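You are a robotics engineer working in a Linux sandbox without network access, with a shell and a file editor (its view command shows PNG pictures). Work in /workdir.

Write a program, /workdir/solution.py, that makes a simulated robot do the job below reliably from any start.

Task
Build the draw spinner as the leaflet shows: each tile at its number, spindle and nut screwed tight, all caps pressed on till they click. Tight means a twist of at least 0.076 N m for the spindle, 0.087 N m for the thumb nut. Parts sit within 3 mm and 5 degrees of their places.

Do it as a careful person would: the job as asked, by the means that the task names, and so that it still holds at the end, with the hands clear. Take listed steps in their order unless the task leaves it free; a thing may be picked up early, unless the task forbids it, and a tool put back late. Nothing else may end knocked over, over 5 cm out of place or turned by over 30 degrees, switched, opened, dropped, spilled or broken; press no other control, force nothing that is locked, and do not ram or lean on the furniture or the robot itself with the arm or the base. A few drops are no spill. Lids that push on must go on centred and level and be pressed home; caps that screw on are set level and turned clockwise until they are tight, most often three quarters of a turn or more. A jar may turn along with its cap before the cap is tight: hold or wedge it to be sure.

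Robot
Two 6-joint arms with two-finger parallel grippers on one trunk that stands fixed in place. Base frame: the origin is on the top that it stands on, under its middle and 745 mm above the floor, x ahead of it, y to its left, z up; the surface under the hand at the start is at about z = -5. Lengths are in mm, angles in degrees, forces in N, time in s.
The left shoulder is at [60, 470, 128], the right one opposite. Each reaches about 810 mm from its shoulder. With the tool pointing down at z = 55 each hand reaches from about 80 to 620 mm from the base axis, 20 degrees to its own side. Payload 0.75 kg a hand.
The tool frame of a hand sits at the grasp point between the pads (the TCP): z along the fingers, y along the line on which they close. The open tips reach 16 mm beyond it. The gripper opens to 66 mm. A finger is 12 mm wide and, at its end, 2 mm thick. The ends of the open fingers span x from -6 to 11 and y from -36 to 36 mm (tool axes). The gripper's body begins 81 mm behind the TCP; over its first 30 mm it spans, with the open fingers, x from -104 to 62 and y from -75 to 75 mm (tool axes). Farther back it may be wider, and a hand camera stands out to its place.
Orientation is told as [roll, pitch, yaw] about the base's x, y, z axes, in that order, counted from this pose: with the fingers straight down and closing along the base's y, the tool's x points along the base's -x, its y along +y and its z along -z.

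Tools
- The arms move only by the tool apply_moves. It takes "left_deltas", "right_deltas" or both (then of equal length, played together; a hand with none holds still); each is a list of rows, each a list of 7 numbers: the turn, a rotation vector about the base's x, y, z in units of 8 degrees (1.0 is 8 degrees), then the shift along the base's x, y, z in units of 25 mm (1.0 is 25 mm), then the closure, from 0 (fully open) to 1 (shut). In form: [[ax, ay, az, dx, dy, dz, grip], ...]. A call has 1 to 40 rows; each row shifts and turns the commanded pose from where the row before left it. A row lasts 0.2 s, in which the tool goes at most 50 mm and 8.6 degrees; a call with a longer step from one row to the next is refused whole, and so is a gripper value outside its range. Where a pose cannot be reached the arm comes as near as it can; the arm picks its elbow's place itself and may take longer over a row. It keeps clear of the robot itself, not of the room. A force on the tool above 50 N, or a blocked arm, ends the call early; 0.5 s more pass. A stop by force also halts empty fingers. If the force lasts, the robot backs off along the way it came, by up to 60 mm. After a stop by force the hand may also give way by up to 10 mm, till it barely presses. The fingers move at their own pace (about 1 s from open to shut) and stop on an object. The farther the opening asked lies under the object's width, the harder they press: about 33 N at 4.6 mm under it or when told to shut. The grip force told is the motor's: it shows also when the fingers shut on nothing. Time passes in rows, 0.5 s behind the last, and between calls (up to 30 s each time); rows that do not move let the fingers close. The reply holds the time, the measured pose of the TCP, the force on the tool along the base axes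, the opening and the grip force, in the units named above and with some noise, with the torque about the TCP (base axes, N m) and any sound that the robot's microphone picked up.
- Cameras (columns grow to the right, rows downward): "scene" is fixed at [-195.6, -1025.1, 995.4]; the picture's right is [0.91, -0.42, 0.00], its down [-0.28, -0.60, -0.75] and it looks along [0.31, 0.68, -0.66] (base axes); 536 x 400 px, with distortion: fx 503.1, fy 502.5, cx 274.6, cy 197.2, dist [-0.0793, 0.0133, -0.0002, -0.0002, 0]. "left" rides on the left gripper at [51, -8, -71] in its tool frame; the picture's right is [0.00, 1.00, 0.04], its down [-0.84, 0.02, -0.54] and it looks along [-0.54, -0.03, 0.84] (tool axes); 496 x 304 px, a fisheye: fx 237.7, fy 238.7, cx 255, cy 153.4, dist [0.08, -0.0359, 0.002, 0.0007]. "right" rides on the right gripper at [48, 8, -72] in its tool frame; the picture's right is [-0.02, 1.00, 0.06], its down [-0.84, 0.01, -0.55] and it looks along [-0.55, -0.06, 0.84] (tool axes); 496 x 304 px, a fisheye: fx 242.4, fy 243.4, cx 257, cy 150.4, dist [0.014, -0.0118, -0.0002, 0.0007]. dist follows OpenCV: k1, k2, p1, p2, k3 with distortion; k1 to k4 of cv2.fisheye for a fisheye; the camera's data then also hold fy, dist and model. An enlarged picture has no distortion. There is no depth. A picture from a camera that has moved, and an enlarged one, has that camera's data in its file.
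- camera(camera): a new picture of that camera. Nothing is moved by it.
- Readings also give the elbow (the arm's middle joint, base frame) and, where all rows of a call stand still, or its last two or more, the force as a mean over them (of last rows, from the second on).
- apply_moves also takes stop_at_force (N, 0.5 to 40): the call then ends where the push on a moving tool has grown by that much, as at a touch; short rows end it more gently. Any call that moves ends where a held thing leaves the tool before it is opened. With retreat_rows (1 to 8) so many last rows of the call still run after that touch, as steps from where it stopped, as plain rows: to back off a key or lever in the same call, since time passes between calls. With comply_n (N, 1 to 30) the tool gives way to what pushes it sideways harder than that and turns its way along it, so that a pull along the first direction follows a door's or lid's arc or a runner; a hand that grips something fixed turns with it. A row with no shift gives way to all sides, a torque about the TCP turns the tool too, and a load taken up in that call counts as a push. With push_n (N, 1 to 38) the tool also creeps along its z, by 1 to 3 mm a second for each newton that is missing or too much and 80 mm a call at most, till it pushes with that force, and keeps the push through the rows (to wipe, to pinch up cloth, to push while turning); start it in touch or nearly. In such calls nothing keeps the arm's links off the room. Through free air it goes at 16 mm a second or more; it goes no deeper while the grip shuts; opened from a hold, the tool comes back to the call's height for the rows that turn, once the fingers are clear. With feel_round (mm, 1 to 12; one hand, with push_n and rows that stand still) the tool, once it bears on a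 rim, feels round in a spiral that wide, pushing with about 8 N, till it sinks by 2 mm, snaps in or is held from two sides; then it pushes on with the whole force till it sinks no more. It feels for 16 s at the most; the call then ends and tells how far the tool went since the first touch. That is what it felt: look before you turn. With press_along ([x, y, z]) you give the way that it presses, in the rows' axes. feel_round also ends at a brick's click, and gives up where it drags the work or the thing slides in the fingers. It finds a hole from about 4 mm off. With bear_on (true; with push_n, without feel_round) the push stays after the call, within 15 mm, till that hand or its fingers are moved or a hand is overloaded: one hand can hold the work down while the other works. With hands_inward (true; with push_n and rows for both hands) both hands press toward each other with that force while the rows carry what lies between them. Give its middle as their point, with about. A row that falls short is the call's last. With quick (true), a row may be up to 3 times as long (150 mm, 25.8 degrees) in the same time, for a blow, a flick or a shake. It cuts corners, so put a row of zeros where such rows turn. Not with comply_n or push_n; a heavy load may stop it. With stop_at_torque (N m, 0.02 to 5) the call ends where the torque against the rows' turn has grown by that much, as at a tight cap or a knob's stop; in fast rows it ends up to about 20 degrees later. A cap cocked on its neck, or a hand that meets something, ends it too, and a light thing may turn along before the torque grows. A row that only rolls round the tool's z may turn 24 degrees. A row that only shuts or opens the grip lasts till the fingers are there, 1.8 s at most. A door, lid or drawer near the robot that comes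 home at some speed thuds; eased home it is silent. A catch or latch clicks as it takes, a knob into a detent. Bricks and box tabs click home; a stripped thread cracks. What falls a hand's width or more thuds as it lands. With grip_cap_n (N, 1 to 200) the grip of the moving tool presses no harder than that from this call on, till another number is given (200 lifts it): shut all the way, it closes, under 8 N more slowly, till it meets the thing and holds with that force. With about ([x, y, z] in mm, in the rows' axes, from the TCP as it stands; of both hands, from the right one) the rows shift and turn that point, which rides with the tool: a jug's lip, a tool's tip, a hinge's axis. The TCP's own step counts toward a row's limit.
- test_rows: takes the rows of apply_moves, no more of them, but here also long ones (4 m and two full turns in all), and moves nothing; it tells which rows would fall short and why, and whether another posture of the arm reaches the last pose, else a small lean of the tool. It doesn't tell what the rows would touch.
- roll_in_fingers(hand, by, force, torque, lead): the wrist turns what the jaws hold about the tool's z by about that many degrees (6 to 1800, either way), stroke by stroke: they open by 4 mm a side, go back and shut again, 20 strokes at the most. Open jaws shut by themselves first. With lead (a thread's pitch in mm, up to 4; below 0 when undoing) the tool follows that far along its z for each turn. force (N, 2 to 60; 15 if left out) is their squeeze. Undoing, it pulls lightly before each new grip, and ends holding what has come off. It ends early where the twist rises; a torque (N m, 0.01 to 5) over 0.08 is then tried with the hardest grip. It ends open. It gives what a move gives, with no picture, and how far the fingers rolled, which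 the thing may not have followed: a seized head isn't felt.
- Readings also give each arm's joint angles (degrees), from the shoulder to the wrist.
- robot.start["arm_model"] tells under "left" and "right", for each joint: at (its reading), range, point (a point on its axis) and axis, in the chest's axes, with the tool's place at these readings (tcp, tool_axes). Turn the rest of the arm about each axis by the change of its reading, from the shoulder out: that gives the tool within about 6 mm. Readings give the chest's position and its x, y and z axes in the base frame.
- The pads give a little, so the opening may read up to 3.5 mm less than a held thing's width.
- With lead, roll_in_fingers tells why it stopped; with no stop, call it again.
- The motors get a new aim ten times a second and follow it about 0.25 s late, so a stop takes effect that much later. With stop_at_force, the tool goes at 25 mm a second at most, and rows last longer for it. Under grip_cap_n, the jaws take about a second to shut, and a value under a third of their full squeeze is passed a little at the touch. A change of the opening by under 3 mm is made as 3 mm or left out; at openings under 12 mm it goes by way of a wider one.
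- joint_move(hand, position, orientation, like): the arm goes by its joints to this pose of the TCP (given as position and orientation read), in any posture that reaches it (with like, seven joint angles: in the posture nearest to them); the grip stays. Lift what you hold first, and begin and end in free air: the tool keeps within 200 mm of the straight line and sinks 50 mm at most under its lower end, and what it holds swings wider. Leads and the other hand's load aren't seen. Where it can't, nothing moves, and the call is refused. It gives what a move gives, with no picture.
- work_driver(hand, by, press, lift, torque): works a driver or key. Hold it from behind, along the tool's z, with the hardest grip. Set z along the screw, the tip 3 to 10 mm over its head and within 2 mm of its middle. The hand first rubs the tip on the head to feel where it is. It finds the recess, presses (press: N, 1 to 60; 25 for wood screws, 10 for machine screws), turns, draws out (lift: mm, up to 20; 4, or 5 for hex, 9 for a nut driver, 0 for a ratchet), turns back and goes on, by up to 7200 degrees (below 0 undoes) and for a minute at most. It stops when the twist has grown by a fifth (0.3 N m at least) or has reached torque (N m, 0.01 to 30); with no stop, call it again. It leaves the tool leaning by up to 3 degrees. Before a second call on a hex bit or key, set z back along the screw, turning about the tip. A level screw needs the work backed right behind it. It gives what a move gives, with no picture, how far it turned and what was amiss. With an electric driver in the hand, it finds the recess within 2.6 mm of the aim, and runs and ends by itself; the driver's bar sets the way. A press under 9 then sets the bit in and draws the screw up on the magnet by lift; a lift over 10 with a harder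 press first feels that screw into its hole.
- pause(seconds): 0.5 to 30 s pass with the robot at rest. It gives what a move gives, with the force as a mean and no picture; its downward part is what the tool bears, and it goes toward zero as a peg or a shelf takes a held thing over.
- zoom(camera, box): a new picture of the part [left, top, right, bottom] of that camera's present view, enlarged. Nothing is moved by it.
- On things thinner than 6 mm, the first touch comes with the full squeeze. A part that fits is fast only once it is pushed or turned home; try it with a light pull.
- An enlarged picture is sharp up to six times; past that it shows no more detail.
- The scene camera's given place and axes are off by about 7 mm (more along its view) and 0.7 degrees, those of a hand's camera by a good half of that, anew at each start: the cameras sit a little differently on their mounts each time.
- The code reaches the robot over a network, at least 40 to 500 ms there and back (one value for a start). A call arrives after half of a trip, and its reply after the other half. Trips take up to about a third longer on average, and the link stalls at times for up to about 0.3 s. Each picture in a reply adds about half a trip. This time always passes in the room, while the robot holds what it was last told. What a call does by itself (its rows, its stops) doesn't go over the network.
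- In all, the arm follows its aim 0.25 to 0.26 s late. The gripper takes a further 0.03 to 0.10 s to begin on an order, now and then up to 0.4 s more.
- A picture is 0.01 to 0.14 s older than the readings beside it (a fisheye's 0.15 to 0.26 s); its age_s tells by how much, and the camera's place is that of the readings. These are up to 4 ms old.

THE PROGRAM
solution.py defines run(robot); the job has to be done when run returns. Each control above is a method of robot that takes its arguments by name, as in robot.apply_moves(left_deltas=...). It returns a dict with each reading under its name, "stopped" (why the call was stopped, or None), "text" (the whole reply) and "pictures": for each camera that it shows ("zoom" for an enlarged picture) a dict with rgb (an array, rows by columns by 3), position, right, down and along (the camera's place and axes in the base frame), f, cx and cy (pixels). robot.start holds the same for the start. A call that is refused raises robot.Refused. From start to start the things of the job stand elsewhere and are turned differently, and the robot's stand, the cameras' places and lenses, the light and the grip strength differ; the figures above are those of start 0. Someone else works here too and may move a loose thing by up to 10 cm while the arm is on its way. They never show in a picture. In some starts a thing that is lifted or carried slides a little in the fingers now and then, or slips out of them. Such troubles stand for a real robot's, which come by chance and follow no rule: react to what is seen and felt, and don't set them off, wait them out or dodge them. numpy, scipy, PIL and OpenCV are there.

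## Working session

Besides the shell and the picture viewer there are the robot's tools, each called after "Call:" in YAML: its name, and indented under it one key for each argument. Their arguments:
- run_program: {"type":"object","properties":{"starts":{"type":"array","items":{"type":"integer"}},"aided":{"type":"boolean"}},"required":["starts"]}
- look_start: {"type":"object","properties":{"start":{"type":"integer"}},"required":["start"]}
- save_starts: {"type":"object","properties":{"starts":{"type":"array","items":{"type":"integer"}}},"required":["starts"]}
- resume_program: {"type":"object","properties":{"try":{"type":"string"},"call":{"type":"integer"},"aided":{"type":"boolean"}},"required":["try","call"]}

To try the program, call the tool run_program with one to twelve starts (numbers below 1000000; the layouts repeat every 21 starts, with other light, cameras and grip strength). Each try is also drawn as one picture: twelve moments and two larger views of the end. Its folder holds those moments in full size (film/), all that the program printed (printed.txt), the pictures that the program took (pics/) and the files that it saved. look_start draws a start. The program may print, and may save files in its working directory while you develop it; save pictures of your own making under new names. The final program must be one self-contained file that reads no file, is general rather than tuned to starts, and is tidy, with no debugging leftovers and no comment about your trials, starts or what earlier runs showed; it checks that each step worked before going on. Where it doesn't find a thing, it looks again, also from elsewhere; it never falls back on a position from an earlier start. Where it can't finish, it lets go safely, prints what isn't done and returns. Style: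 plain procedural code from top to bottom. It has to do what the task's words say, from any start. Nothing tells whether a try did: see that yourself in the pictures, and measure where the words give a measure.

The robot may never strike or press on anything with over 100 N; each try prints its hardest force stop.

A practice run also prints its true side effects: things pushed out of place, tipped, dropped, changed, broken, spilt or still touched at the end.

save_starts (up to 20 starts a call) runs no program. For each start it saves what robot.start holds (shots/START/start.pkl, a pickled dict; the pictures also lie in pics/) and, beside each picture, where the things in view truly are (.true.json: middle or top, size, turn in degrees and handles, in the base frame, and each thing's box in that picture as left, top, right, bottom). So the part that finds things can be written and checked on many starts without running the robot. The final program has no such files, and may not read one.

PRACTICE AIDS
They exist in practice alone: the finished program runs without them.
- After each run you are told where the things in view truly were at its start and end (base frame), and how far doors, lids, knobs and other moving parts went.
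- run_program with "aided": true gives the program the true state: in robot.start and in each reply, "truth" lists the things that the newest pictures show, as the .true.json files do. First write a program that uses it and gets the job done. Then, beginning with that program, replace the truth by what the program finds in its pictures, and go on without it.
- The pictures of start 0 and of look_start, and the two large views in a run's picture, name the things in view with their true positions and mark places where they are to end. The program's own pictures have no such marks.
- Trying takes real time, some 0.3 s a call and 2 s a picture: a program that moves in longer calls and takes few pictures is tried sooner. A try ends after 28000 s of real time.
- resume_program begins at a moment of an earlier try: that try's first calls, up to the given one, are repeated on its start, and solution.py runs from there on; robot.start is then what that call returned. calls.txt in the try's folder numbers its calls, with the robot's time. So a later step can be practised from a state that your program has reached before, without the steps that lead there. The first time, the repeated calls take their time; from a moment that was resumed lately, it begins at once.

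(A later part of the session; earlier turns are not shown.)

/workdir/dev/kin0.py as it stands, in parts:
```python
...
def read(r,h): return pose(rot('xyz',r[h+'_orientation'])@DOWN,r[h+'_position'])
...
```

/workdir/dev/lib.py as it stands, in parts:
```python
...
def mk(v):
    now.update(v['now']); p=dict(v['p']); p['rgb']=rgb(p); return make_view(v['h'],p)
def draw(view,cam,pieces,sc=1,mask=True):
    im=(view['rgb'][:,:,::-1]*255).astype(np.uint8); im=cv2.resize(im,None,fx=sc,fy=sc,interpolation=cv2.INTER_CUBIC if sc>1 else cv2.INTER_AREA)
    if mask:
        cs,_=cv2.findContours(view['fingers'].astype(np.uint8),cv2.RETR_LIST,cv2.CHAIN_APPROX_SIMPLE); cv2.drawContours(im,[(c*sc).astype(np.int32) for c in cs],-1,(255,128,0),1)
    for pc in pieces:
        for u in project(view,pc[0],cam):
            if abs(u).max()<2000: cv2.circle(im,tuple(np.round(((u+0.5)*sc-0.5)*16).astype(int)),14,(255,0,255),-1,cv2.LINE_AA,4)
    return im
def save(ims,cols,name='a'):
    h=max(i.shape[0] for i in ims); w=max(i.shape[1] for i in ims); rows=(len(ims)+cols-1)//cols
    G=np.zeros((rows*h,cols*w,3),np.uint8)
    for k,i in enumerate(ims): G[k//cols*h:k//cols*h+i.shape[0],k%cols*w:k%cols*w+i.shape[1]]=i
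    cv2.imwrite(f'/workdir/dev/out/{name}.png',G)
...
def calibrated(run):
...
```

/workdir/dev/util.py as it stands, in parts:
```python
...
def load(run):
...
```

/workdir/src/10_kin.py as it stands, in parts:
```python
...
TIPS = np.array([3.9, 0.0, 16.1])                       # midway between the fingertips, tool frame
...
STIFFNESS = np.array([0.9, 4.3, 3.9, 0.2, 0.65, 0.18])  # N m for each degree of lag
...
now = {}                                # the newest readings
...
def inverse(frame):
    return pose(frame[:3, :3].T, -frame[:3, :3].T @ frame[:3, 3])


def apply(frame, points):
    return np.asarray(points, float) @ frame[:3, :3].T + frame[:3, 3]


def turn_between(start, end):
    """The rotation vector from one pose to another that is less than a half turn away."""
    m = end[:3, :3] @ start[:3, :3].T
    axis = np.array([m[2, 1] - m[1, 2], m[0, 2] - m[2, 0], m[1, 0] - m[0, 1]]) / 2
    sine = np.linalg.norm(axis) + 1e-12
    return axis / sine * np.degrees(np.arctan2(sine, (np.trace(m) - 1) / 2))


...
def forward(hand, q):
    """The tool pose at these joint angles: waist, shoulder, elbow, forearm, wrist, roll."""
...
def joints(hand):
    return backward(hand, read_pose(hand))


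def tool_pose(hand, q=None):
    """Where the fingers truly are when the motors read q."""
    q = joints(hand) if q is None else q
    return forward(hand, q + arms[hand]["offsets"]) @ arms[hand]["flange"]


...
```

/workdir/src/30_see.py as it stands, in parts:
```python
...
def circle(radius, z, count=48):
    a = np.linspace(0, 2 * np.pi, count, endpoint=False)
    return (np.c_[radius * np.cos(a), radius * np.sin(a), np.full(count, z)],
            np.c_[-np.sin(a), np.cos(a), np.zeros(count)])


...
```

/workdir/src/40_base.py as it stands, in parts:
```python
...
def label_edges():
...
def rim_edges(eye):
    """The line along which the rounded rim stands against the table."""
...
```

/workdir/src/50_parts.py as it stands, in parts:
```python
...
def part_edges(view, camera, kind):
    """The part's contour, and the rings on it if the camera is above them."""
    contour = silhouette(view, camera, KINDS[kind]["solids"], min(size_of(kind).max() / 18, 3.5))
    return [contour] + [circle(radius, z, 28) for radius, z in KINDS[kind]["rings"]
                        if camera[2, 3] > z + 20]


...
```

Call:
run_program:
  starts: [42,43,44,47,48,50]
  aided: true

```text
start 42: the program ran to its end; ended at 1847 s after 1093 calls; force stops 0; side effects: none; picture: runs/026_start42/film.png
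truly, at the start (base frame, mm): yellow team tile middle [147.0, 90.0, 2.0], turned 39.0 degrees; green team tile middle [396.0, 376.0, 2.0], turned -73.0 degrees; red team tile middle [175.0, 331.0, 2.0], turned 67.0 degrees; blue team tile middle [498.0, 120.0, 2.0], turned 101.0 degrees; purple team tile middle [380.0, -400.0, 2.0], turned 45.0 degrees; ball bearing middle [245.0, -357.0, 0.0], turned 1.0 degrees; spinner arrow middle [327.0, 145.0, 5.0], turned -47.0 degrees; white spacer middle [115.0, -235.0, 0.0], turned -53.0 degrees; brass stud cap middle [110.0, -132.0, 2.0], turned -93.0 degrees; brass stud cap middle [202.0, -231.0, 2.0], turned -73.0 degrees; brass stud cap middle [171.0, -223.0, 2.0], turned 29.0 degrees; brass stud cap middle [60.0, -315.0, 2.0], turned -143.0 degrees; brass stud cap middle [362.0, -521.0, 2.0], turned -67.0 degrees; spindle middle [418.0, -234.0, 39.0], turned -88.0 degrees; thumb nut middle [360.0, -258.0, 1.0], turned -113.0 degrees; green end cap middle [196.0, -461.0, 4.0], turned 166.0 degrees
truly, at the end (base frame, mm): yellow team tile middle [275.0, -96.0, 27.0], turned -88.0 degrees; green team tile middle [318.0, -31.0, 27.0], turned -160.0 degrees; red team tile middle [393.0, -51.0, 27.0], turned 128.0 degrees; blue team tile middle [396.0, -130.0, 27.0], turned 56.0 degrees; purple team tile middle [323.0, -157.0, 27.0], turned -15.0 degrees; ball bearing middle [342.0, -93.0, 49.0], turned -101.0 degrees; spinner arrow middle [347.0, -101.0, 64.0], turned -58.0 degrees; white spacer middle [342.0, -93.0, 79.0], turned -122.0 degrees; brass stud cap middle [314.0, -18.0, 41.0], turned -89.0 degrees; brass stud cap middle [320.0, -170.0, 41.0], turned -72.0 degrees; brass stud cap middle [404.0, -43.0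, 41.0], turned 145.0 degrees; brass stud cap middle [408.0, -137.0, 41.0], turned 18.0 degrees; brass stud cap middle [262.0, -96.0, 41.0], turned -4.0 degrees; spindle middle [342.0, -93.0, 64.0], turned 35.0 degrees; thumb nut middle [342.0, -93.0, 98.0], turned 117.0 degrees; green end cap middle [196.0, -461.0, 4.0], turned 166.0 degrees
807 s: the stud cap is no longer where it was
1547 s: the arrow does not go on
1768 s: row 1 steps farther than a row can; nothing moved
1788 s: row 1 steps farther than a row can; nothing moved
1799 s: row 1 steps farther than a row can; nothing moved
1810 s: row 1 steps farther than a row can; nothing moved
1821 s: row 1 steps farther than a row can; nothing moved
1833 s: row 1 steps farther than a row can; nothing moved
Not done: thumb nut, end cap

start 43: the program ran to its end; ended at 1799 s after 967 calls; force stops 0; side effects: none; picture: runs/026_start43/film.png
truly, at the start (base frame, mm): yellow team tile middle [342.0, 265.0, -2.0], turned 100.0 degrees; green team tile middle [245.0, 246.0, -2.0], turned -180.0 degrees; red team tile middle [495.0, -266.0, -2.0], turned 66.0 degrees; blue team tile middle [416.0, 294.0, -2.0], turned -65.0 degrees; purple team tile middle [249.0, 417.0, -2.0], turned 43.0 degrees; ball bearing middle [302.0, -277.0, -4.0], turned 18.0 degrees; spinner arrow middle [416.0, 473.0, 1.0], turned 135.0 degrees; white spacer middle [208.0, -197.0, -4.0], turned -20.0 degrees; brass stud cap middle [147.0, 57.0, -2.0], turned 8.0 degrees; brass stud cap middle [296.0, -335.0, -2.0], turned 117.0 degrees; brass stud cap middle [262.0, -129.0, -2.0], turned -142.0 degrees; brass stud cap middle [283.0, -234.0, -2.0], turned -63.0 degrees; brass stud cap middle [392.0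, -215.0, -2.0], turned 69.0 degrees; spindle middle [394.0, -100.0, 1.0], turned -11.0 degrees; thumb nut middle [70.0, -198.0, -3.0], turned 179.0 degrees; green end cap middle [105.0, -329.0, 0.0], turned -24.0 degrees
truly, at the end (base frame, mm): yellow team tile middle [244.0, 74.0, 23.0], turned -94.0 degrees; green team tile middle [294.0, 135.0, 23.0], turned -166.0 degrees; red team tile middle [366.0, 106.0, 23.0], turned 123.0 degrees; blue team tile middle [361.0, 29.0, 23.0], turned 51.0 degrees; purple team tile middle [286.0, 9.0, 23.0], turned -22.0 degrees; ball bearing middle [310.0, 70.0, 45.0], turned 105.0 degrees; spinner arrow middle [311.0, 79.0, 60.0], turned 87.0 degrees; white spacer middle [310.0, 71.0, 75.0], turned -97.0 degrees; brass stud cap middle [230.0, 76.0, 37.0], turned 5.0 degrees; brass stud cap middle [280.0, -4.0, 37.0], turned 154.0 degrees; brass stud cap middle [290.0, 148.0, 38.0], turned -112.0 degrees; brass stud cap middle [372.0, 19.0, 37.0], turned -58.0 degrees; brass stud cap middle [378.0, 113.0, 37.0], turned 115.0 degrees; spindle middle [310.0, 70.0, 60.0], turned 95.0 degrees; thumb nut middle [310.0, 70.0, 88.0], turned -21.0 degrees; green end cap middle [310.0, 70.0, 104.0], turned 123.0 degrees
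The spinner is built.

start 44: the program ran to its end; ended at 1787 s after 1000 calls; force stops 0; side effects: none; picture: runs/026_start44/film.png
truly, at the start (base frame, mm): yellow team tile middle [137.0, 267.0, 2.0], turned -150.0 degrees; green team tile middle [437.0, 288.0, 2.0], turned 158.0 degrees; red team tile middle [-14.0, 256.0, 2.0], turned 34.0 degrees; blue team tile middle [264.0, 383.0, 2.0], turned -82.0 degrees; purple team tile middle [324.0, 221.0, 2.0], turned -98.0 degrees; ball bearing middle [145.0, -231.0, 0.0], turned 97.0 degrees; spinner arrow middle [283.0, -492.0, 5.0], turned -32.0 degrees; white spacer middle [419.0, -87.0, 0.0], turned 63.0 degrees; brass stud cap middle [233.0, -398.0, 2.0], turned 152.0 degrees; brass stud cap middle [184.0, -185.0, 2.0], turned -69.0 degrees; brass stud cap middle [400.0, 156.0, 2.0], turned -92.0 degrees; brass stud cap middle [324.0, -306.0, 2.0], turned -112.0 degrees; brass stud cap middle [173.0, -291.0, 2.0], turned 76.0 degrees; spindle middle [363.0, -251.0, 5.0], turned -98.0 degrees; thumb nut middle [109.0, -106.0, 1.0], turned 165.0 degrees; green end cap middle [254.0, -293.0, 4.0], turned 93.0 degrees
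truly, at the end (base frame, mm): yellow team tile middle [213.0, 60.0, 27.0], turned -139.0 degrees; green team tile middle [290.0, 67.0, 27.0], turned 149.0 degrees; red team tile middle [321.0, -4.0, 27.0], turned 77.0 degrees; blue team tile middle [263.0, -56.0, 27.0], turned 5.0 degrees; purple team tile middle [196.0, -16.0, 27.0], turned -67.0 degrees; ball bearing middle [256.0, 11.0, 50.0], turned 152.0 degrees; spinner arrow middle [258.0, 2.0, 65.0], turned -78.0 degrees; white spacer middle [256.0, 11.0, 80.0], turned 120.0 degrees; brass stud cap middle [183.0, -21.0, 42.0], turned -155.0 degrees; brass stud cap middle [334.0, -7.0, 42.0], turned -7.0 degrees; brass stud cap middle [297.0, 80.0, 42.0], turned 73.0 degrees; brass stud cap middle [203.0, 71.0, 42.0], turned -62.0 degrees; brass stud cap middle [264.0, -69.0, 42.0], turned -39.0 degrees; spindle middle [256.0, 11.0, 65.0], turned 124.0 degrees; thumb nut middle [256.0, 11.0, 92.0], turned -25.0 degrees; green end cap middle [256.0, 11.0, 108.0], turned -149.0 degrees
836 s: the stud cap is no longer where it was
954 s: the lying spindle is no longer where it was
The spinner is built.

start 47: the program ran to its end; ended at 1815 s after 1055 calls; force stops 0; side effects: none; picture: runs/026_start47/film.png
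truly, at the start (base frame, mm): yellow team tile middle [364.0, 372.0, -2.0], turned 9.0 degrees; green team tile middle [356.0, 225.0, -2.0], turned 76.0 degrees; red team tile middle [471.0, 240.0, -2.0], turned 99.0 degrees; blue team tile middle [166.0, 298.0, -2.0], turned -37.0 degrees; purple team tile middle [531.0, 331.0, -2.0], turned -16.0 degrees; ball bearing middle [153.0, -195.0, -4.0], turned 166.0 degrees; spinner arrow middle [573.0, -318.0, 1.0], turned -35.0 degrees; white spacer middle [247.0, -412.0, -4.0], turned -19.0 degrees; brass stud cap middle [254.0, -141.0, -2.0], turned 23.0 degrees; brass stud cap middle [199.0, -147.0, -2.0], turned 117.0 degrees; brass stud cap middle [199.0, -261.0, -2.0], turned -72.0 degrees; brass stud cap middle [114.0, -263.0, -2.0], turned 27.0 degrees; brass stud cap middle [338.0, -244.0, -2.0], turned -3.0 degrees; spindle middle [387.0, -170.0, 1.0], turned 134.0 degrees; thumb nut middle [405.0, -281.0, -3.0], turned -165.0 degrees; green end cap middle [257.0, -332.0, -1.0], turned 161.0 degrees
truly, at the end (base frame, mm): yellow team tile middle [294.0, 45.0, 23.0], turned -124.0 degrees; green team tile middle [367.0, 72.0, 23.0], turned 165.0 degrees; red team tile middle [414.0, 10.0, 23.0], turned 94.0 degrees; blue team tile middle [372.0, -53.0, 23.0], turned 20.0 degrees; purple team tile middle [297.0, -33.0, 23.0], turned -52.0 degrees; ball bearing middle [348.0, 8.0, 45.0], turned -133.0 degrees; spinner arrow middle [353.0, 16.0, 60.0], turned 56.0 degrees; white spacer middle [349.0, 9.0, 75.0], turned -128.0 degrees; brass stud cap middle [370.0, 85.0, 37.0], turned 66.0 degrees; brass stud cap middle [282.0, 53.0, 37.0], turned 114.0 degrees; brass stud cap middle [376.0, -67.0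, 37.0], turned -66.0 degrees; brass stud cap middle [286.0, -41.0, 37.0], turned 141.0 degrees; brass stud cap middle [428.0, 12.0, 37.0], turned 45.0 degrees; spindle middle [348.0, 8.0, 60.0], turned 57.0 degrees; thumb nut middle [348.0, 8.0, 87.0], turned -95.0 degrees; green end cap middle [348.0, 8.0, 104.0], turned -21.0 degrees
309 s: the left arm was stopped: stopped in row 2 (left hand): the held thing left the tool; the commanded pose is now the measured one
892 s: the lying spindle is no longer where it was
924 s: the lying spindle is no longer where it was
992 s: the lying spindle is no longer where it was
1299 s: the right arm was stopped: stopped in row 5 (right hand): the held thing left the tool; the commanded pose is now the measured one
The spinner is built.

start 48: the program ran to its end; ended at 1845 s after 910 calls; force stops 0; side effects: none; picture: runs/026_start48/film.png
truly, at the start (base frame, mm): yellow team tile middle [293.0, 352.0, 4.0], turned 78.0 degrees; green team tile middle [350.0, -373.0, 4.0], turned 110.0 degrees; red team tile middle [89.0, 175.0, 4.0], turned -152.0 degrees; blue team tile middle [83.0, 290.0, 4.0], turned -177.0 degrees; purple team tile middle [232.0, 199.0, 4.0], turned -95.0 degrees; ball bearing middle [201.0, -435.0, 2.0], turned 46.0 degrees; spinner arrow middle [320.0, 202.0, 7.0], turned -113.0 degrees; white spacer middle [125.0, -269.0, 2.0], turned 139.0 degrees; brass stud cap middle [185.0, -222.0, 4.0], turned -102.0 degrees; brass stud cap middle [289.0, -316.0, 4.0], turned -8.0 degrees; brass stud cap middle [32.0, -321.0, 4.0], turned 68.0 degrees; brass stud cap middle [153.0, -359.0, 4.0], turned 5.0 degrees; brass stud cap middle [365.0, -244.0, 4.0], turned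 -145.0 degrees; spindle middle [291.0, -193.0, 7.0], turned 32.0 degrees; thumb nut middle [147.0, -318.0, 3.0], turned -24.0 degrees; green end cap middle [81.0, -308.0, 5.0], turned -47.0 degrees
truly, at the end (base frame, mm): yellow team tile middle [168.0, -40.0, 29.0], turned -74.0 degrees; green team tile middle [194.0, 34.0, 29.0], turned -146.0 degrees; red team tile middle [272.0, 31.0, 29.0], turned 143.0 degrees; blue team tile middle [294.0, -43.0, 29.0], turned 71.0 degrees; purple team tile middle [230.0, -86.0, 29.0], turned -1.0 degrees; ball bearing middle [231.0, -21.0, 51.0], turned 143.0 degrees; spinner arrow middle [226.0, -27.0, 66.0], turned -134.0 degrees; brass stud cap middle [186.0, 45.0, 43.0], turned -81.0 degrees; brass stud cap middle [280.0, 43.0, 43.0], turned 103.0 degrees; brass stud cap middle [307.0, -48.0, 43.0], turned 5.0 degrees; brass stud cap middle [229.0, -101.0, 43.0], turned -101.0 degrees; brass stud cap middle [155.0, -44.0, 43.0], turned -100.0 degrees; spindle middle [231.0, -21.0, 66.0], turned 150.0 degrees; thumb nut middle [231.0, -21.0, 93.0], turned -137.0 degrees; green end cap middle [231.0, -21.0, 110.0], turned 30.0 degrees
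193 s: the tile is no longer where it was
884 s: the stud cap is no longer where it was
997 s: the lying spindle is no longer where it was
The spinner is built.

start 50: the program ran to its end; ended at 1976 s after 1180 calls; force stops 0; side effects: none; picture: runs/026_start50/film.png
truly, at the start (base frame, mm): yellow team tile middle [287.0, 284.0, 3.0], turned 102.0 degrees; green team tile middle [442.0, 192.0, 3.0], turned 102.0 degrees; red team tile middle [102.0, 129.0, 3.0], turned 59.0 degrees; blue team tile middle [352.0, 161.0, 3.0], turned -59.0 degrees; purple team tile middle [471.0, 380.0, 3.0], turned 147.0 degrees; ball bearing middle [479.0, -362.0, 1.0], turned 80.0 degrees; spinner arrow middle [566.0, -295.0, 6.0], turned 172.0 degrees; white spacer middle [131.0, -359.0, 1.0], turned 131.0 degrees; brass stud cap middle [299.0, -197.0, 2.0], turned -52.0 degrees; brass stud cap middle [187.0, -187.0, 2.0], turned 167.0 degrees; brass stud cap middle [294.0, -339.0, 2.0], turned 132.0 degrees; brass stud cap middle [423.0, -349.0, 2.0], turned 12.0 degrees; brass stud cap middle [351.0, -412.0, 2.0], turned 147.0 degrees; spindle middle [446.0, -229.0, 5.0], turned -91.0 degrees; thumb nut middle [482.0, 74.0, 2.0], turned -103.0 degrees; green end cap middle [349.0, -327.0, 4.0], turned 128.0 degrees
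truly, at the end (base frame, mm): yellow team tile middle [326.0, -67.0, 28.0], turned -88.0 degrees; green team tile middle [370.0, -2.0, 28.0], turned -159.0 degrees; red team tile middle [444.0, -22.0, 28.0], turned 129.0 degrees; blue team tile middle [448.0, -100.0, 28.0], turned 57.0 degrees; purple team tile middle [375.0, -127.0, 28.0], turned -16.0 degrees; ball bearing middle [392.0, -63.0, 50.0], turned 53.0 degrees; spinner arrow middle [400.0, -67.0, 65.0], turned -28.0 degrees; white spacer middle [392.0, -63.0, 80.0], turned 14.0 degrees; brass stud cap middle [455.0, -14.0, 42.0], turned -72.0 degrees; brass stud cap middle [459.0, -108.0, 42.0], turned 148.0 degrees; brass stud cap middle [371.0, -140.0, 42.0], turned 147.0 degrees; brass stud cap middle [365.0, 12.0, 42.0], turned 135.0 degrees; brass stud cap middle [312.0, -67.0, 42.0], turned -166.0 degrees; spindle middle [392.0, -63.0, 65.0], turned -139.0 degrees; thumb nut middle [392.0, -63.0, 92.0], turned 35.0 degrees; green end cap middle [392.0, -63.0, 108.0], turned -124.0 degrees
764 s: the stud cap does not click
794 s: the base cannot be found
1166 s: the lying spindle is no longer where it was
The spinner is built.
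```

```bash
cd /workdir/runs; grep -n "PLAN arrow" 026_start42/log.txt | head -1; awk '/PLAN arrow/{f=1} f' 026_start42/log.txt | grep -v "over\| base" | cut -c1-170 | head -100
```

```text
229:776 PLAN arrow None left 138.96 138.96 lean -20 None [316.1 152.7  -7.5] [339.5 -92.   52.4]
776 PLAN arrow None left 138.96 138.96 lean -20 None [316.1 152.7  -7.5] [339.5 -92.   52.4]
780  close [-0.1 -0.   0.1  1.8 -0.2 -0.2] 0.9 0.88
785  at [-1.2  0.7  0.6]
787  shut 27.5 32.6 [-0.   0.3 -0.1 -0.3 -0.   0.1] 0.76 0.73
792  held 27.5 [-0.  0. -0.  0. -0.  0.] 0.76 0.79 0.83
809  held 27.5 [-0.1 -0.6 -0.4 -0.2 -0.   0.5] 0.58 0.66 0.66
809  STUCK [ 0.2 -1.   4.7] [6.3, -12.8, -3.2]
812  held 27.5 [ 0.   0.   0.  -0.1 -0.  -0. ] 0.77 0.74 0.68
831  held 27.5 [-0. -0. -0.  0. -0.  0.] 0.79 0.75 0.74
831  STUCK [ 0.9 -0.6  3.3] [-3.2, 3.0, -5.4]
834  held 27.5 [-0.  0.  0. -0.  0. -0.] 0.89 0.79 0.84
849  held 27.5 [ 0.4  0.3 -0.1 -0.  -0.2  0.1] 0.74 0.83 0.81
849  STUCK [ 1.1 -0.6 17.9] [-3.1, 2.8, -6.2]
852  held 27.5 [ 0.  0.  0. -0. -0. -0.] 0.83 0.7 0.78
866  held 27.5 [ 0.  -0.3 -0.1  0.1 -0.  -0.2] 0.73 0.79 0.8
866  STUCK [ 0.7 -0.5 26.2] [-2.3, 3.5, -6.8]
869  held 27.5 [-0.   0.  -0.  -0.1  0.  -0. ] 0.79 0.81 0.82
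887  held 27.5 [-0. -0. -0.  0.  0.  0.] 0.67 0.67 0.69
887  STUCK [ 0.5 -0.5  4.5] [-1.1, 1.2, -3.1]
889 TROUBLE the arrow does not go on [([-5.3, 6.4, 99.6], -58.0, 1)]
895  held 27.5 [-0. -0. -0. -0.  0. -0.] 0.84 0.83 0.8
902  down arrow [ -0.4  -0.7 -46.  319.6 148.5  -7.6] -6.56
906 PLAN arrow None left 121.53 121.53 lean -30 None [319.6 148.5  -6.6] [338.3 -91.9  52.4]
908  close [-0.1 -0.  -0.1 -0.   0.1 -0.7] 0.91 0.86
913  at [ 0.8 -0.6 -1.3]
915  shut 27.8 33.6 [-0.8  0.3  0.3  0.8 -0.4 -0. ] 0.75 0.72
920  held 27.8 [-0. -0. -0.  0.  0.  0.] 0.8 0.84 0.77
938  held 27.8 [0. 0. 0. 0. 0. 0.] 0.59 0.59 0.54
938  ON [ 1.1 -1.6 -1. ] [0.6, -4.1, 5.8]
941  after [ 1.  -0.4 -0.8] 0.74 0.86
942 DONE arrow  1621.8 [([-8.5, 9.4, 45.6], -58.0, 0)]
942 PLAN spacer None right 102.38 102.38 lean 10 None [ 115.  -236.6   -6.9] [338.  -92.1  72.4]
947  close [ 0.  -0.1 -0.   0.1 -1.   0.8] 0.81 1.0
952  at [-1.5 -0.1 -0.2]
954  shut 22.7 33.0 [-0.  -0.3  0.  -1.3  0.  -0.4] 0.69 0.69
959  held 22.7 [ 0.  0. -0.  0.  0. -0.] 0.72 0.76 0.79
975  held 22.7 [-0.  0. -0.  0.  0. -0.] 0.67 0.67 0.64
975  ON [-0.   0.2 -0.3] [-3.2, -5.7, 2.7]
978  after [-0.4 -0.3  0.3] 0.87 1.0
979 DONE spacer  1679.3 [([-1.5, 1.1, 60.6], -65.0, 0)]
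979 PLAN thumb nut None right 0.01 0.01 lean 0 None [ 359.9 -256.5   -6.5] [339.5 -92.   90.9]
984  close [ 0.   0.   0.  -0.5 -1.  -0. ] 0.85 1.0
991  at [-0.5 -0.3 -0.4]
993  shut 28.5 33.6 [-0.5  0.1 -0.  -0.4  0.5 -0.2] 0.78 0.71
998  held 28.5 [ 0.   0.   0.  -0.1 -0.  -0. ] 0.74 0.74 0.8
1009  held 27.8 [ -0.2 -13.2   0.   -3.1  -0.2  -0.6] 0.06 0.33 0.47
1009  STUCK [-1.4 -0.2  9.7] [-2.1, -2.8, 3.5]
1013  held 27.8 [-0. -0. -0.  0.  0. -0.] 0.5 0.5 0.5
1028  held 27.8 [-0.6  0.5 -0.   0.5  0.2 -0.5] 0.63 0.76 0.54
1028  ON [-0.3  0.1  0. ] [-3.9, -5.8, 5.2]
1029   stroke 315.78 0.1 [-0.3, -2.8, -4.3] 26.9 [-1.2  0.2 79.4]
1032 TROUBLE row 1 steps farther than a row can; nothing moved [([-2.6, 1.2, 79.6], 117.0, 0)]
1043 TROUBLE row 1 steps farther than a row can; nothing moved [([-2.6, 1.3, 79.6], 117.0, 0)]
1054 TROUBLE row 1 steps farther than a row can; nothing moved [([-2.7, 1.4, 79.6], 117.0, 0)]
1065 TROUBLE row 1 steps farther than a row can; nothing moved [([-2.3, 1.2, 79.6], 117.0, 0)]
1076 TROUBLE row 1 steps farther than a row can; nothing moved [([-2.5, 1.4, 79.6], 117.0, 0)]
1087 TROUBLE row 1 steps farther than a row can; nothing moved [([-3.0, 0.9, 79.6], 117.0, 0)]
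```

```bash
cd /workdir/dev; cat > tr.py <<'E'
# trace calls: python3 tr.py run hand lo hi
exec(open("lib.py").read())
import sys
run,h,lo,hi=sys.argv[1],sys.argv[2],int(sys.argv[3]),int(sys.argv[4])
calibrated(run); A={}
with open(f'/workdir/runs/{run}/state.pkl','rb') as f:
    while True:
        try: n,a,t=pickle.load(f)
        except EOFError: break
        A[n]=(a,t)
np.set_printoptions(precision=1)
for n,name,kw,r,t in load(run):
    if lo<=n<=hi and name in('apply_moves','joint_move'):
        now.update(r); a=A[n][0][h]; q=joints(h)
        print(n,len(kw.get(h+'_deltas',[])),(apply(tool_pose(h),TIPS)-A[n][1]['base'][:3,3]),'lag',np.array2string(a['aim']-q,precision=2),r[h+'_force'],r[h+'_torque'][2],r[h+'_width'],q.round() if n==lo or len(sys.argv)>5 else '', a['drift'] if n==lo else '')
E
python3 tr.py 026_start42 left 836 866
```

```text
836 2 [ -0.1  -0.1 101.3] lag [ 0.19 -0.28 -0.62 -0.17 -0.05 -0.  ] [-5.1, 7.6, -3.5] 0.08 27.5 [-64.  32.  25.  -0.  75.  -7.] [ 0.1 -0.2 -0.8 -0.2  0.3  0. ]
837 7 [ 0.8  2.6 88. ] lag [ 0.17  0.92 -0.62  0.13  0.29 -0.45] [10.0, -22.0, 2.8] -0.04 27.5  
838 7 [-0.5  0.9 96.1] lag [ 0.26  0.88 -0.63  0.04  0.35 -0.19] [10.9, -21.4, 2.6] -0.09 27.5  
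839 7 [ 0.3  1.4 98.4] lag [ 0.1   0.77 -0.37  0.38  0.16 -0.63] [5.8, -14.5, 1.7] -0.09 27.5  
840 7 [-0.9  1.1 94.9] lag [ 0.24  0.63 -1.03  0.21  0.66 -0.42] [11.0, -21.9, 3.5] -0.09 27.5  
841 7 [ 0.8  0.7 97.7] lag [ 0.21  1.16  0.44  0.07 -0.25 -0.52] [8.5, -18.9, 4.7] -0.03 27.5  
842 4 [ 1.4  1.6 86. ] lag [ 0.12  1.21 -0.12  0.09  0.05 -0.48] [9.3, -21.6, 3.0] 0.01 27.5  
843 4 [ 0.7  2.4 79.1] lag [ 0.14  0.83 -0.6   0.1   0.16 -0.54] [10.1, -20.4, 2.2] -0.02 27.5  
844 4 [ 0.6  2.8 71.7] lag [ 0.13  0.2  -1.75  0.1   1.09 -0.45] [4.3, -10.5, -2.5] -0.08 27.5  
845 4 [ 1.   1.8 68.7] lag [ 0.1   0.19 -0.89  0.2   0.52 -0.59] [5.4, -12.6, 1.1] -0.1 27.5  
846 4 [-0.   0.9 59.2] lag [ 0.19  0.15 -1.26  0.29  0.98 -0.61] [9.1, -17.7, 1.7] -0.04 27.5  
847 4 [ 0.1  0.9 56.1] lag [ 0.22 -0.03 -0.68  0.18  0.31 -0.61] [-2.2, 3.5, -1.7] -0.05 27.5  
848 4 [ 0.2  1.  57.6] lag [ 0.2   0.18 -1.42  0.17  1.15 -0.56] [-3.1, 2.8, -6.2] -0.04 27.5  
850 6 [ -0.9   2.8 102.6] lag [ 0.06 -1.68 -3.12 -0.22  1.48  0.11] [-9.5, 18.4, -4.4] 0.09 27.5  
851 2 [-1.   3.9 99.7] lag [-0.3  -0.25 -0.95 -0.03  0.55 -0.4 ] [6.5, -9.6, 2.9] -0.09 27.5  
854 2 [-2.2  4.1 92.7] lag [-0.07  0.01 -1.53 -0.27  1.2  -0.42] [9.8, -19.1, 4.6] -0.05 27.5  
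855 7 [-3.1  3.3 92.7] lag [ 0.43  0.28 -0.3   0.    0.32 -0.42] [8.2, -19.2, 4.8] -0.05 27.5  
856 7 [-1.3  2.7 90.5] lag [ 0.38  0.45 -0.91  0.08  0.85 -0.26] [5.8, -12.6, 1.2] -0.08 27.5  
857 7 [-1.1  3.7 91.9] lag [ 0.31  0.46 -1.18  0.09  0.86 -0.28] [9.7, -21.3, 1.9] -0.05 27.5  
858 7 [-1.   3.5 91.9] lag [ 0.24  0.58 -1.26  0.2   0.89 -0.5 ] [10.4, -20.3, 2.4] -0.09 27.5  
859 7 [ 0.2  4.5 92.4] lag [ 0.22  0.86 -0.87 -0.26  0.37 -0.11] [10.5, -20.6, 2.7] -0.08 27.5  
860 4 [ 0.4  3.3 91.2] lag [ 0.21  0.32 -0.77 -0.13  0.55 -0.26] [9.9, -18.6, 3.8] -0.06 27.5  
861 4 [ 0.2  2.7 81.8] lag [ 0.26  0.43 -0.83 -0.17  0.72 -0.17] [9.4, -19.0, 2.7] -0.1 27.5  
862 4 [ 0.2  2.9 75.6] lag [ 0.29  0.49 -0.35 -0.25  0.19 -0.18] [8.4, -15.5, 2.5] -0.05 27.5  
863 4 [ 0.2  1.7 68.5] lag [ 0.31  0.21 -0.8  -0.21  0.87 -0.25] [7.8, -17.8, 3.5] -0.09 27.5  
864 4 [-0.2  0.9 64.2] lag [ 0.33  0.07 -0.41 -0.07  0.56 -0.45] [1.6, -5.6, 0.7] -0.02 27.5  
865 4 [-0.2  1.1 65.8] lag [ 0.32  0.11 -1.44 -0.1   1.63 -0.38] [-2.3, 3.5, -6.8] -0.09 27.5  
```

```bash
cd /workdir/dev; cat > n1.py <<'E'
exec(open("lib.py").read())
import sys
def jac(h,q):
    T=forward(h,q); J=[]
    for d in np.eye(6)*0.01:
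        U=forward(h,q+d); J.append(np.r_[(U-T)[:3,3]/1000/np.radians(0.01),turn_between(T,U)/0.01])
    return np.array(J)
def series(run,h):
    calibrated(run); A={}
    with open(f'/workdir/runs/{run}/state.pkl','rb') as f:
        while True:
            try: n,a,t=pickle.load(f)
            except EOFError: break
            A[n]=a
    out=[]
    for n,name,kw,r,t in load(run):
        if name=='apply_moves' and n>20 and n in A:
            now.update(r); q=joints(h); tau=jac(h,q)@np.r_[r[h+'_force'],r[h+'_torque']]
            out.append(np.r_[n,r['time'],h+'_deltas' in kw,q,A[n][h]['aim']-q,-tau/STIFFNESS])
    return np.array(out)
if __name__=='__main__':
    D=series(sys.argv[1],sys.argv[2])
    from PIL import Image
    im=np.full((6*150,1500,3),255,np.uint8)
    for j in range(6):
        cv2.line(im,(0,j*150+75),(1500,j*150+75),(200,200,200))
        for d in D:
            x=int(d[1]/D[-1,1]*1490); cv2.circle(im,(x,int(j*150+75-40*(d[9+j]-d[15+j]))),1,(0,0,255) if d[2] else (255,0,0),-1)
            if j==2: cv2.circle(im,(x,int(j*150+150-d[5]/3)),1,(0,160,0),-1)
    cv2.imwrite('out/a.png',im)
E
python3 n1.py 026_start42 left
```

```text
(no output)
```

View /workdir/dev/out/a.png

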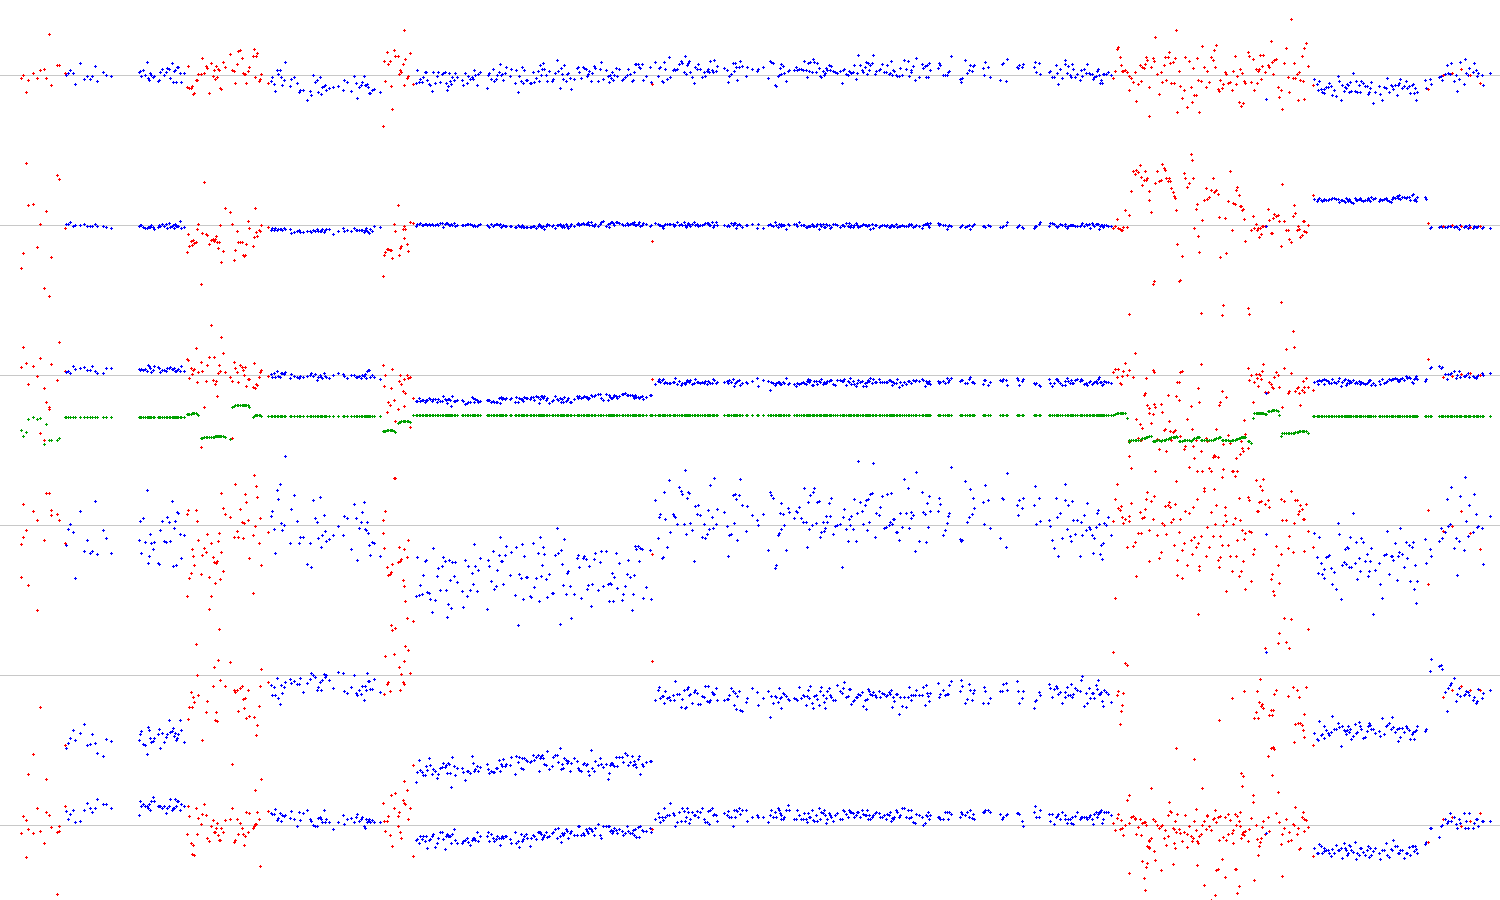

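```bash
cd /workdir/dev; python3 tr.py 026_start42 right 1000 1009; cd ../runs; for r in 43 44 47 48 50; do echo "== $r"; grep -E "stroke|twist|PRESSED|NO CLICK|touch|STUCK|TRAVEL|TROUBLE|AGAIN| ! " 026_start$r/log.txt | grep -v "heard: snap" | sed -e 's/\] \[.*//' | cut -c1-150 | awk '/stroke/{printf "s%d:%s ",$3,$4; next} /twist/{printf "t%s ",$3; next} /touch/{printf "(%s %.0f)",$3,$5; next} /PRESSED/{printf "P%s ",$3; next} /torque/{printf "[stop] "; next} {print}'; echo; done
```

```text
1000 2 [ 4.3  3.7 96.1] lag [-0.15 -0.61 -0.27  0.19  0.16  0.19] [-0.1, 0.0, 1.1] 0.12 28.5 [  52.   55.   64.    3.   82. -160.] [ 0.1 -0.2 -0.6 -0.   0.2  0.2]
1001 7 [ 5.2  4.4 91.7] lag [ 0.35 -0.62  0.22 -0.1   0.06  0.16] [2.6, 0.5, 3.9] 0.1 28.5  
1002 7 [ 5.3  2.6 91. ] lag [ 0.48 -0.57  0.22 -0.1   0.06  0.41] [0.9, 0.5, 3.3] 0.08 28.5  
1003 7 [ 3.7  2.6 90.6] lag [ 0.35 -0.69 -0.1  -0.01  0.21  0.26] [-0.3, -0.4, 1.7] 0.15 28.5  
1004 7 [ 4.6  2.5 93.1] lag [ 0.4  -0.82  0.09  0.08 -0.06  0.28] [0.1, -1.0, 2.6] 0.14 28.5  
1005 7 [ 6.   4.3 91.5] lag [ 0.5  -0.35  0.67 -0.09 -0.18  0.31] [1.3, -0.5, 2.5] 0.09 28.5  
1006 4 [ 7.   5.6 88.6] lag [ 0.48 -0.61  1.25 -0.02 -0.51  0.24] [4.7, 4.4, 10.4] 0.06 28.2  
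1007 4 [ 6.2  5.3 82.6] lag [ 0.42 -1.09  0.85 -0.03 -0.27  0.27] [1.9, 0.6, 2.2] -0.01 27.8  
1008 4 [ 5.9  4.9 81.8] lag [ 0.45 -0.77  0.03 -0.1   0.67  0.31] [-2.1, -2.8, 3.5] 0.02 27.8  
== 43
(left 0)P12 (left 0)P12 (left 0)P12 (left 3)P12 (right 0)P19 s319:0.15 s319:0.12 s319:0.16 s319:0.08 s319:0.13 s319:0.12 [stop] s248:-0.21 t0.21 t0.66 s319:0.11 s318:0.14 s319:0.15 s319:0.17 s318:0.18 s319:0.16 [stop] s249:-0.2 t0.44 (left 0)P12 
== 44
144 BASE AGAIN [ 0.2  0.3  0.  -0.2 -0.  -0.5]
152 BASE AGAIN [ 0.2  0.2  0.  -0.1  0.2 -0.4]
325 BASE AGAIN [-0.1 -0.2  0.  -1.6  0.2  0.5]
331 BASE AGAIN [-0.1 -0.3 -0.   0.1  0.   0.3]
(left 0)P19 384  STUCK [ 4.4 -1.6 -5. 
(left 0)P19 (right 3)P19 (right 0)P19 515 TROUBLE the stud cap is no longer where it was [([-53.9, -76.1, 22.8], -61.0, 0)]
(right 0)P19 584 TROUBLE the lying spindle is no longer where it was [([-267.1, 97.6, -14.2], -98.0, 98)]
s319:0.13 s319:0.13 s319:0.14 s319:0.11 s318:0.13 s319:0.11 [stop] s246:-0.26 t0.4 s320:0.14 s319:0.14 s319:0.14 s319:0.12 s319:0.14 s319:0.11 [stop] s237:-0.19 t0.45 (right 3)P19 
== 47
199 ! apply_moves stopped in row 2 (left hand): the held thing left the tool; the commanded pose is now the measured one
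200 TROUBLE the left arm was stopped: stopped in row 2 (left hand): the held thing left the tool; the commanded pose is now the measured one [([-411.4
(left 0)P25 (left 0)P25 (left 9)P25 (right 0)P19 (right 0)P25 576 TROUBLE the lying spindle is no longer where it was [([-131.7, 131.9, -15.5], 134.0, 98)]
592 TROUBLE the lying spindle is no longer where it was [([-131.7, 131.9, -15.5], 134.0, 98)]
632 TROUBLE the lying spindle is no longer where it was [([-124.7, 176.0, -15.5], 11.0, 98)]
s318:0.12 s319:0.17 s319:0.15 s319:0.14 s319:0.21 s319:0.19 [stop] s258:-0.21 t0.36 766 ! apply_moves stopped in row 5 (right hand): the held thing left the tool; the commanded pose is now the measured one
767 TROUBLE the right arm was stopped: stopped in row 5 (right hand): the held thing left the tool; the commanded pose is now the measured one [([49.2
s319:0.12 s319:0.15 s319:0.14 s319:0.13 s319:0.15 s319:0.15 s319:0.15 [stop] s87:-0.26 t0.24 t0.28 t0.28 t0.35 (left 6)P12 
== 48
94 TROUBLE the tile is no longer where it was [([-288.4, -360.9, -15.6], 77.0, 0)]
(right 0)P12 (right 0)P12 385 BASE AGAIN [-0.2 -0.   0.  -0.6 -0.5  0.5]
391 BASE AGAIN [-0.1 -0.  -0.   0.3  0.   0.6]
(right 6)P12 (right 0)P12 471 TROUBLE the stud cap is no longer where it was [([-54.7, 75.3, 23.4], 5.0, 0)]
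(right 0)P12 530 TROUBLE the lying spindle is no longer where it was [([-7.3, 182.3, -12.6], 32.0, 98)]
s318:0.08 s320:0.05 s319:0.05 s319:0.09 s319:0.08 s320:0.06 [stop] s252:-0.15 t0.21 t0.27 s319:0.1 s319:0.08 s319:0.08 s319:0.11 s319:0.1 s319:0.13 [stop] s226:-0.1 t0.2 t0.28 t0.53 (right 0)P19 
== 50
177 BASE AGAIN [-0.3  0.2 -0.5  1.3 -1.   1.2]
183 BASE AGAIN [-0.2  0.4  0.1 -0.6  1.1  0.2]
296 BASE AGAIN [-0.  -0.1  0.  -0.2  0.   0.6]
304 BASE AGAIN [-0.1 -0.1 -0.   0.1  0.1  0.5]
(right 0)P39 399 BASE AGAIN [-0.1  0.2 -0.1 -0.4 -0.4  0.5]
405 BASE AGAIN [-0.2  0.2  0.1  0.1  0.   0.7]
(right 6)438  NO CLICK 39 [-1.1 -2.6 -1. 
(right 6)458  NO CLICK 39 [-0.1 -1.2 -0.5
(right 6)478  NO CLICK 39 [-1.  -1.8 -0.9
(right 6)498  NO CLICK 39 [-0.9 -3.1 -0.7
501 TROUBLE the stud cap does not click [([-1.8, -7.8, 22.8], 136.0, 0)]
517 TROUBLE the base cannot be found [([-1.8, -7.8, 22.8], 136.0, 0)]
(right 6)P39 567 BASE AGAIN [-0.2  0.2  0.   0.1 -0.1  0.5]
573 BASE AGAIN [-0.2  0.1  0.1  0.3  0.4  0.9]
(right 12)604  NO CLICK 39 [-0.1 -0.9 -0.7
(right 12)P35 (right 0)P25 (right 0)P25 759 TROUBLE the lying spindle is no longer where it was [([195.3, -77.1, -15.2], 29.0, 98)]
s318:0.07 s319:0.12 s319:0.06 s318:0.1 s319:0.11 s319:0.11 [stop] s245:-0.18 t0.5 s319:0.09 s319:0.13 s319:0.11 s319:0.12 s319:0.15 s319:0.14 [stop] s248:-0.21 t0.65 (right 3)P25 
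```

```bash
cd /workdir/runs; grep -h -B1 -A3 "TROUBLE.*no longer" 026_start{42,44,47,48,50}/log.txt | grep -v TROUBLE | grep -v PLAN | cut -c1-110 | grep -v "^--" | grep -v search; grep -h -B1 "BASE AGAIN" 026_start{44,48,50}/log.txt | grep " base"; cd ../dev; cat > v2.py <<'E'
# python3 v2.py scale cols run:n,n,n run:n ...   (append d for dots)
exec(open("lib.py").read())
import sys
sc=float(sys.argv[1]); cols=int(sys.argv[2]); ims=[]
for a in sys.argv[3:]:
    run,ns=a.split(':'); run=os.path.basename(glob.glob('/workdir/runs/'+run.replace('_','_start'))[0]); S,V=calibrated(run)
    for n in ns.split(','):
        dots=n.endswith('d'); n=int(n.rstrip('d')); v=min(V,key=lambda v:abs(v['n']-n+0.1)); w=mk(v); nt=v['note']
        cam=inverse(nt['pose'])@w['camera'] if nt.get('pose') is not None else None
        pcs=[] if cam is None or not dots else part_edges(w,cam,nt['kind']) if 'kind' in nt else [label_edges(),rim_edges(cam[:3,3])]
        im=draw(w,cam,pcs,sc,dots); cv2.putText(im,f"{run[9:]} {v['n']} {v['tag']}",(3,14),0,.5,(0,255,255),1); ims.append(im)
save(ims,cols)
E
python3 v2.py 0.7 5 026_44:514d,583d,137d,321d 026_47:575d,591d,631d 026_48:529d,470d,93d 026_50:758d,172d,290d,395d,512
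```

```text
475  close [ 0.  -0.  -0.  -0.3  0.3 -0.2] 0.2 1.0
483  close [ 0.  -0.  -0.   0.3 -0.6  0.5] 0.77 1.0
488  at [-0.5  1.2 -0. ]
514  close [ 0.   0.   0.  -6.6  3.2  0. ] 0.0 1.0
583  close [ 0.   0.   0.1  2.3 -3.9 -0.6] 0.16 1.0
575  close [-0.   0.   0.7  6.5 -3.5  0.6] 0.27 1.0
587  found lying spindle None [ 390.6 -166.4    6.1] 0.66
591  close [ 0.   0.   3.3  0.5 -2.3 -0.8] 0.34 1.0
603  found lying spindle None [ 390.3 -166.2    5.8] 0.62
631  close [-0.   0.  -1.3 -1.8  3.9  0.4] 0.21 1.0
93  close [-0.   0.  -1.3  9.2 -4.3 -0.3] 0.06 1.0
101  found tile 1 [332.4 388.1   0.2] 0.72
470  close [ 0.  -0.  -0.   1.   1.4 -1.2] 0.32 1.0
479  found stud cap None [ 155.2 -357.3    1.3] 0.66
529  close [-0.  -0.  -0.5 -1.4  3.4 -0.2] 0.3 1.0
758  close [ 0.  -0.   3.6  1.3 -4.8 -0.7] 0.36 0.95
771  found lying spindle None [180.5   3.4   9.3] 0.61
140  base [-0.  -0.   0.  -0.  -0.1 -0. ] [19 20  7  7]
148  base [ 0.  -0.  -0.   0.1  0.2 -0.2] [20 21  5  7]
323  base [-0.   0.  -0.  -1.1  1.   0. ] [35 35  6  8]
329  base [-0.   0.1 -0.   0.5  0.7  0. ] [31 33  8  9]
383  base [ 0.  -0.  -0.1 -0.  -0.3 -0.4] [30 32  7  7]
389  base [ 0.  -0.  -0.1  0.8  0.5 -0.5] [29 31  4  4]
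175  base [-0.  -0.  -1.2 -0.7 -0.4 -0.2] [12 14  5  8]
181  base [-0.   0.  -1.3 -2.3  0.4 -0.1] [15 19 11 17]
292  base [-0.   0.  -0.1 -0.1 -0.1  0.1] [27 28  6  6]
300  base [-0.   0.  -0.1  0.   0.1  0.1] [29 29 11 11]
397  base [ 0.   0.  -0.  -0.3 -0.4 -0.2] [29 29  6  6]
403  base [ 0.  -0.   0.   0.  -0.  -0.1] [29 29  3  5]
565  base [-0.  -0.  -0.   0.   0.1 -0.2] [33 34  0  0]
571  base [ 0.  -0.  -0.  -0.2  0.2  0. ] [31 32  0  0]
```

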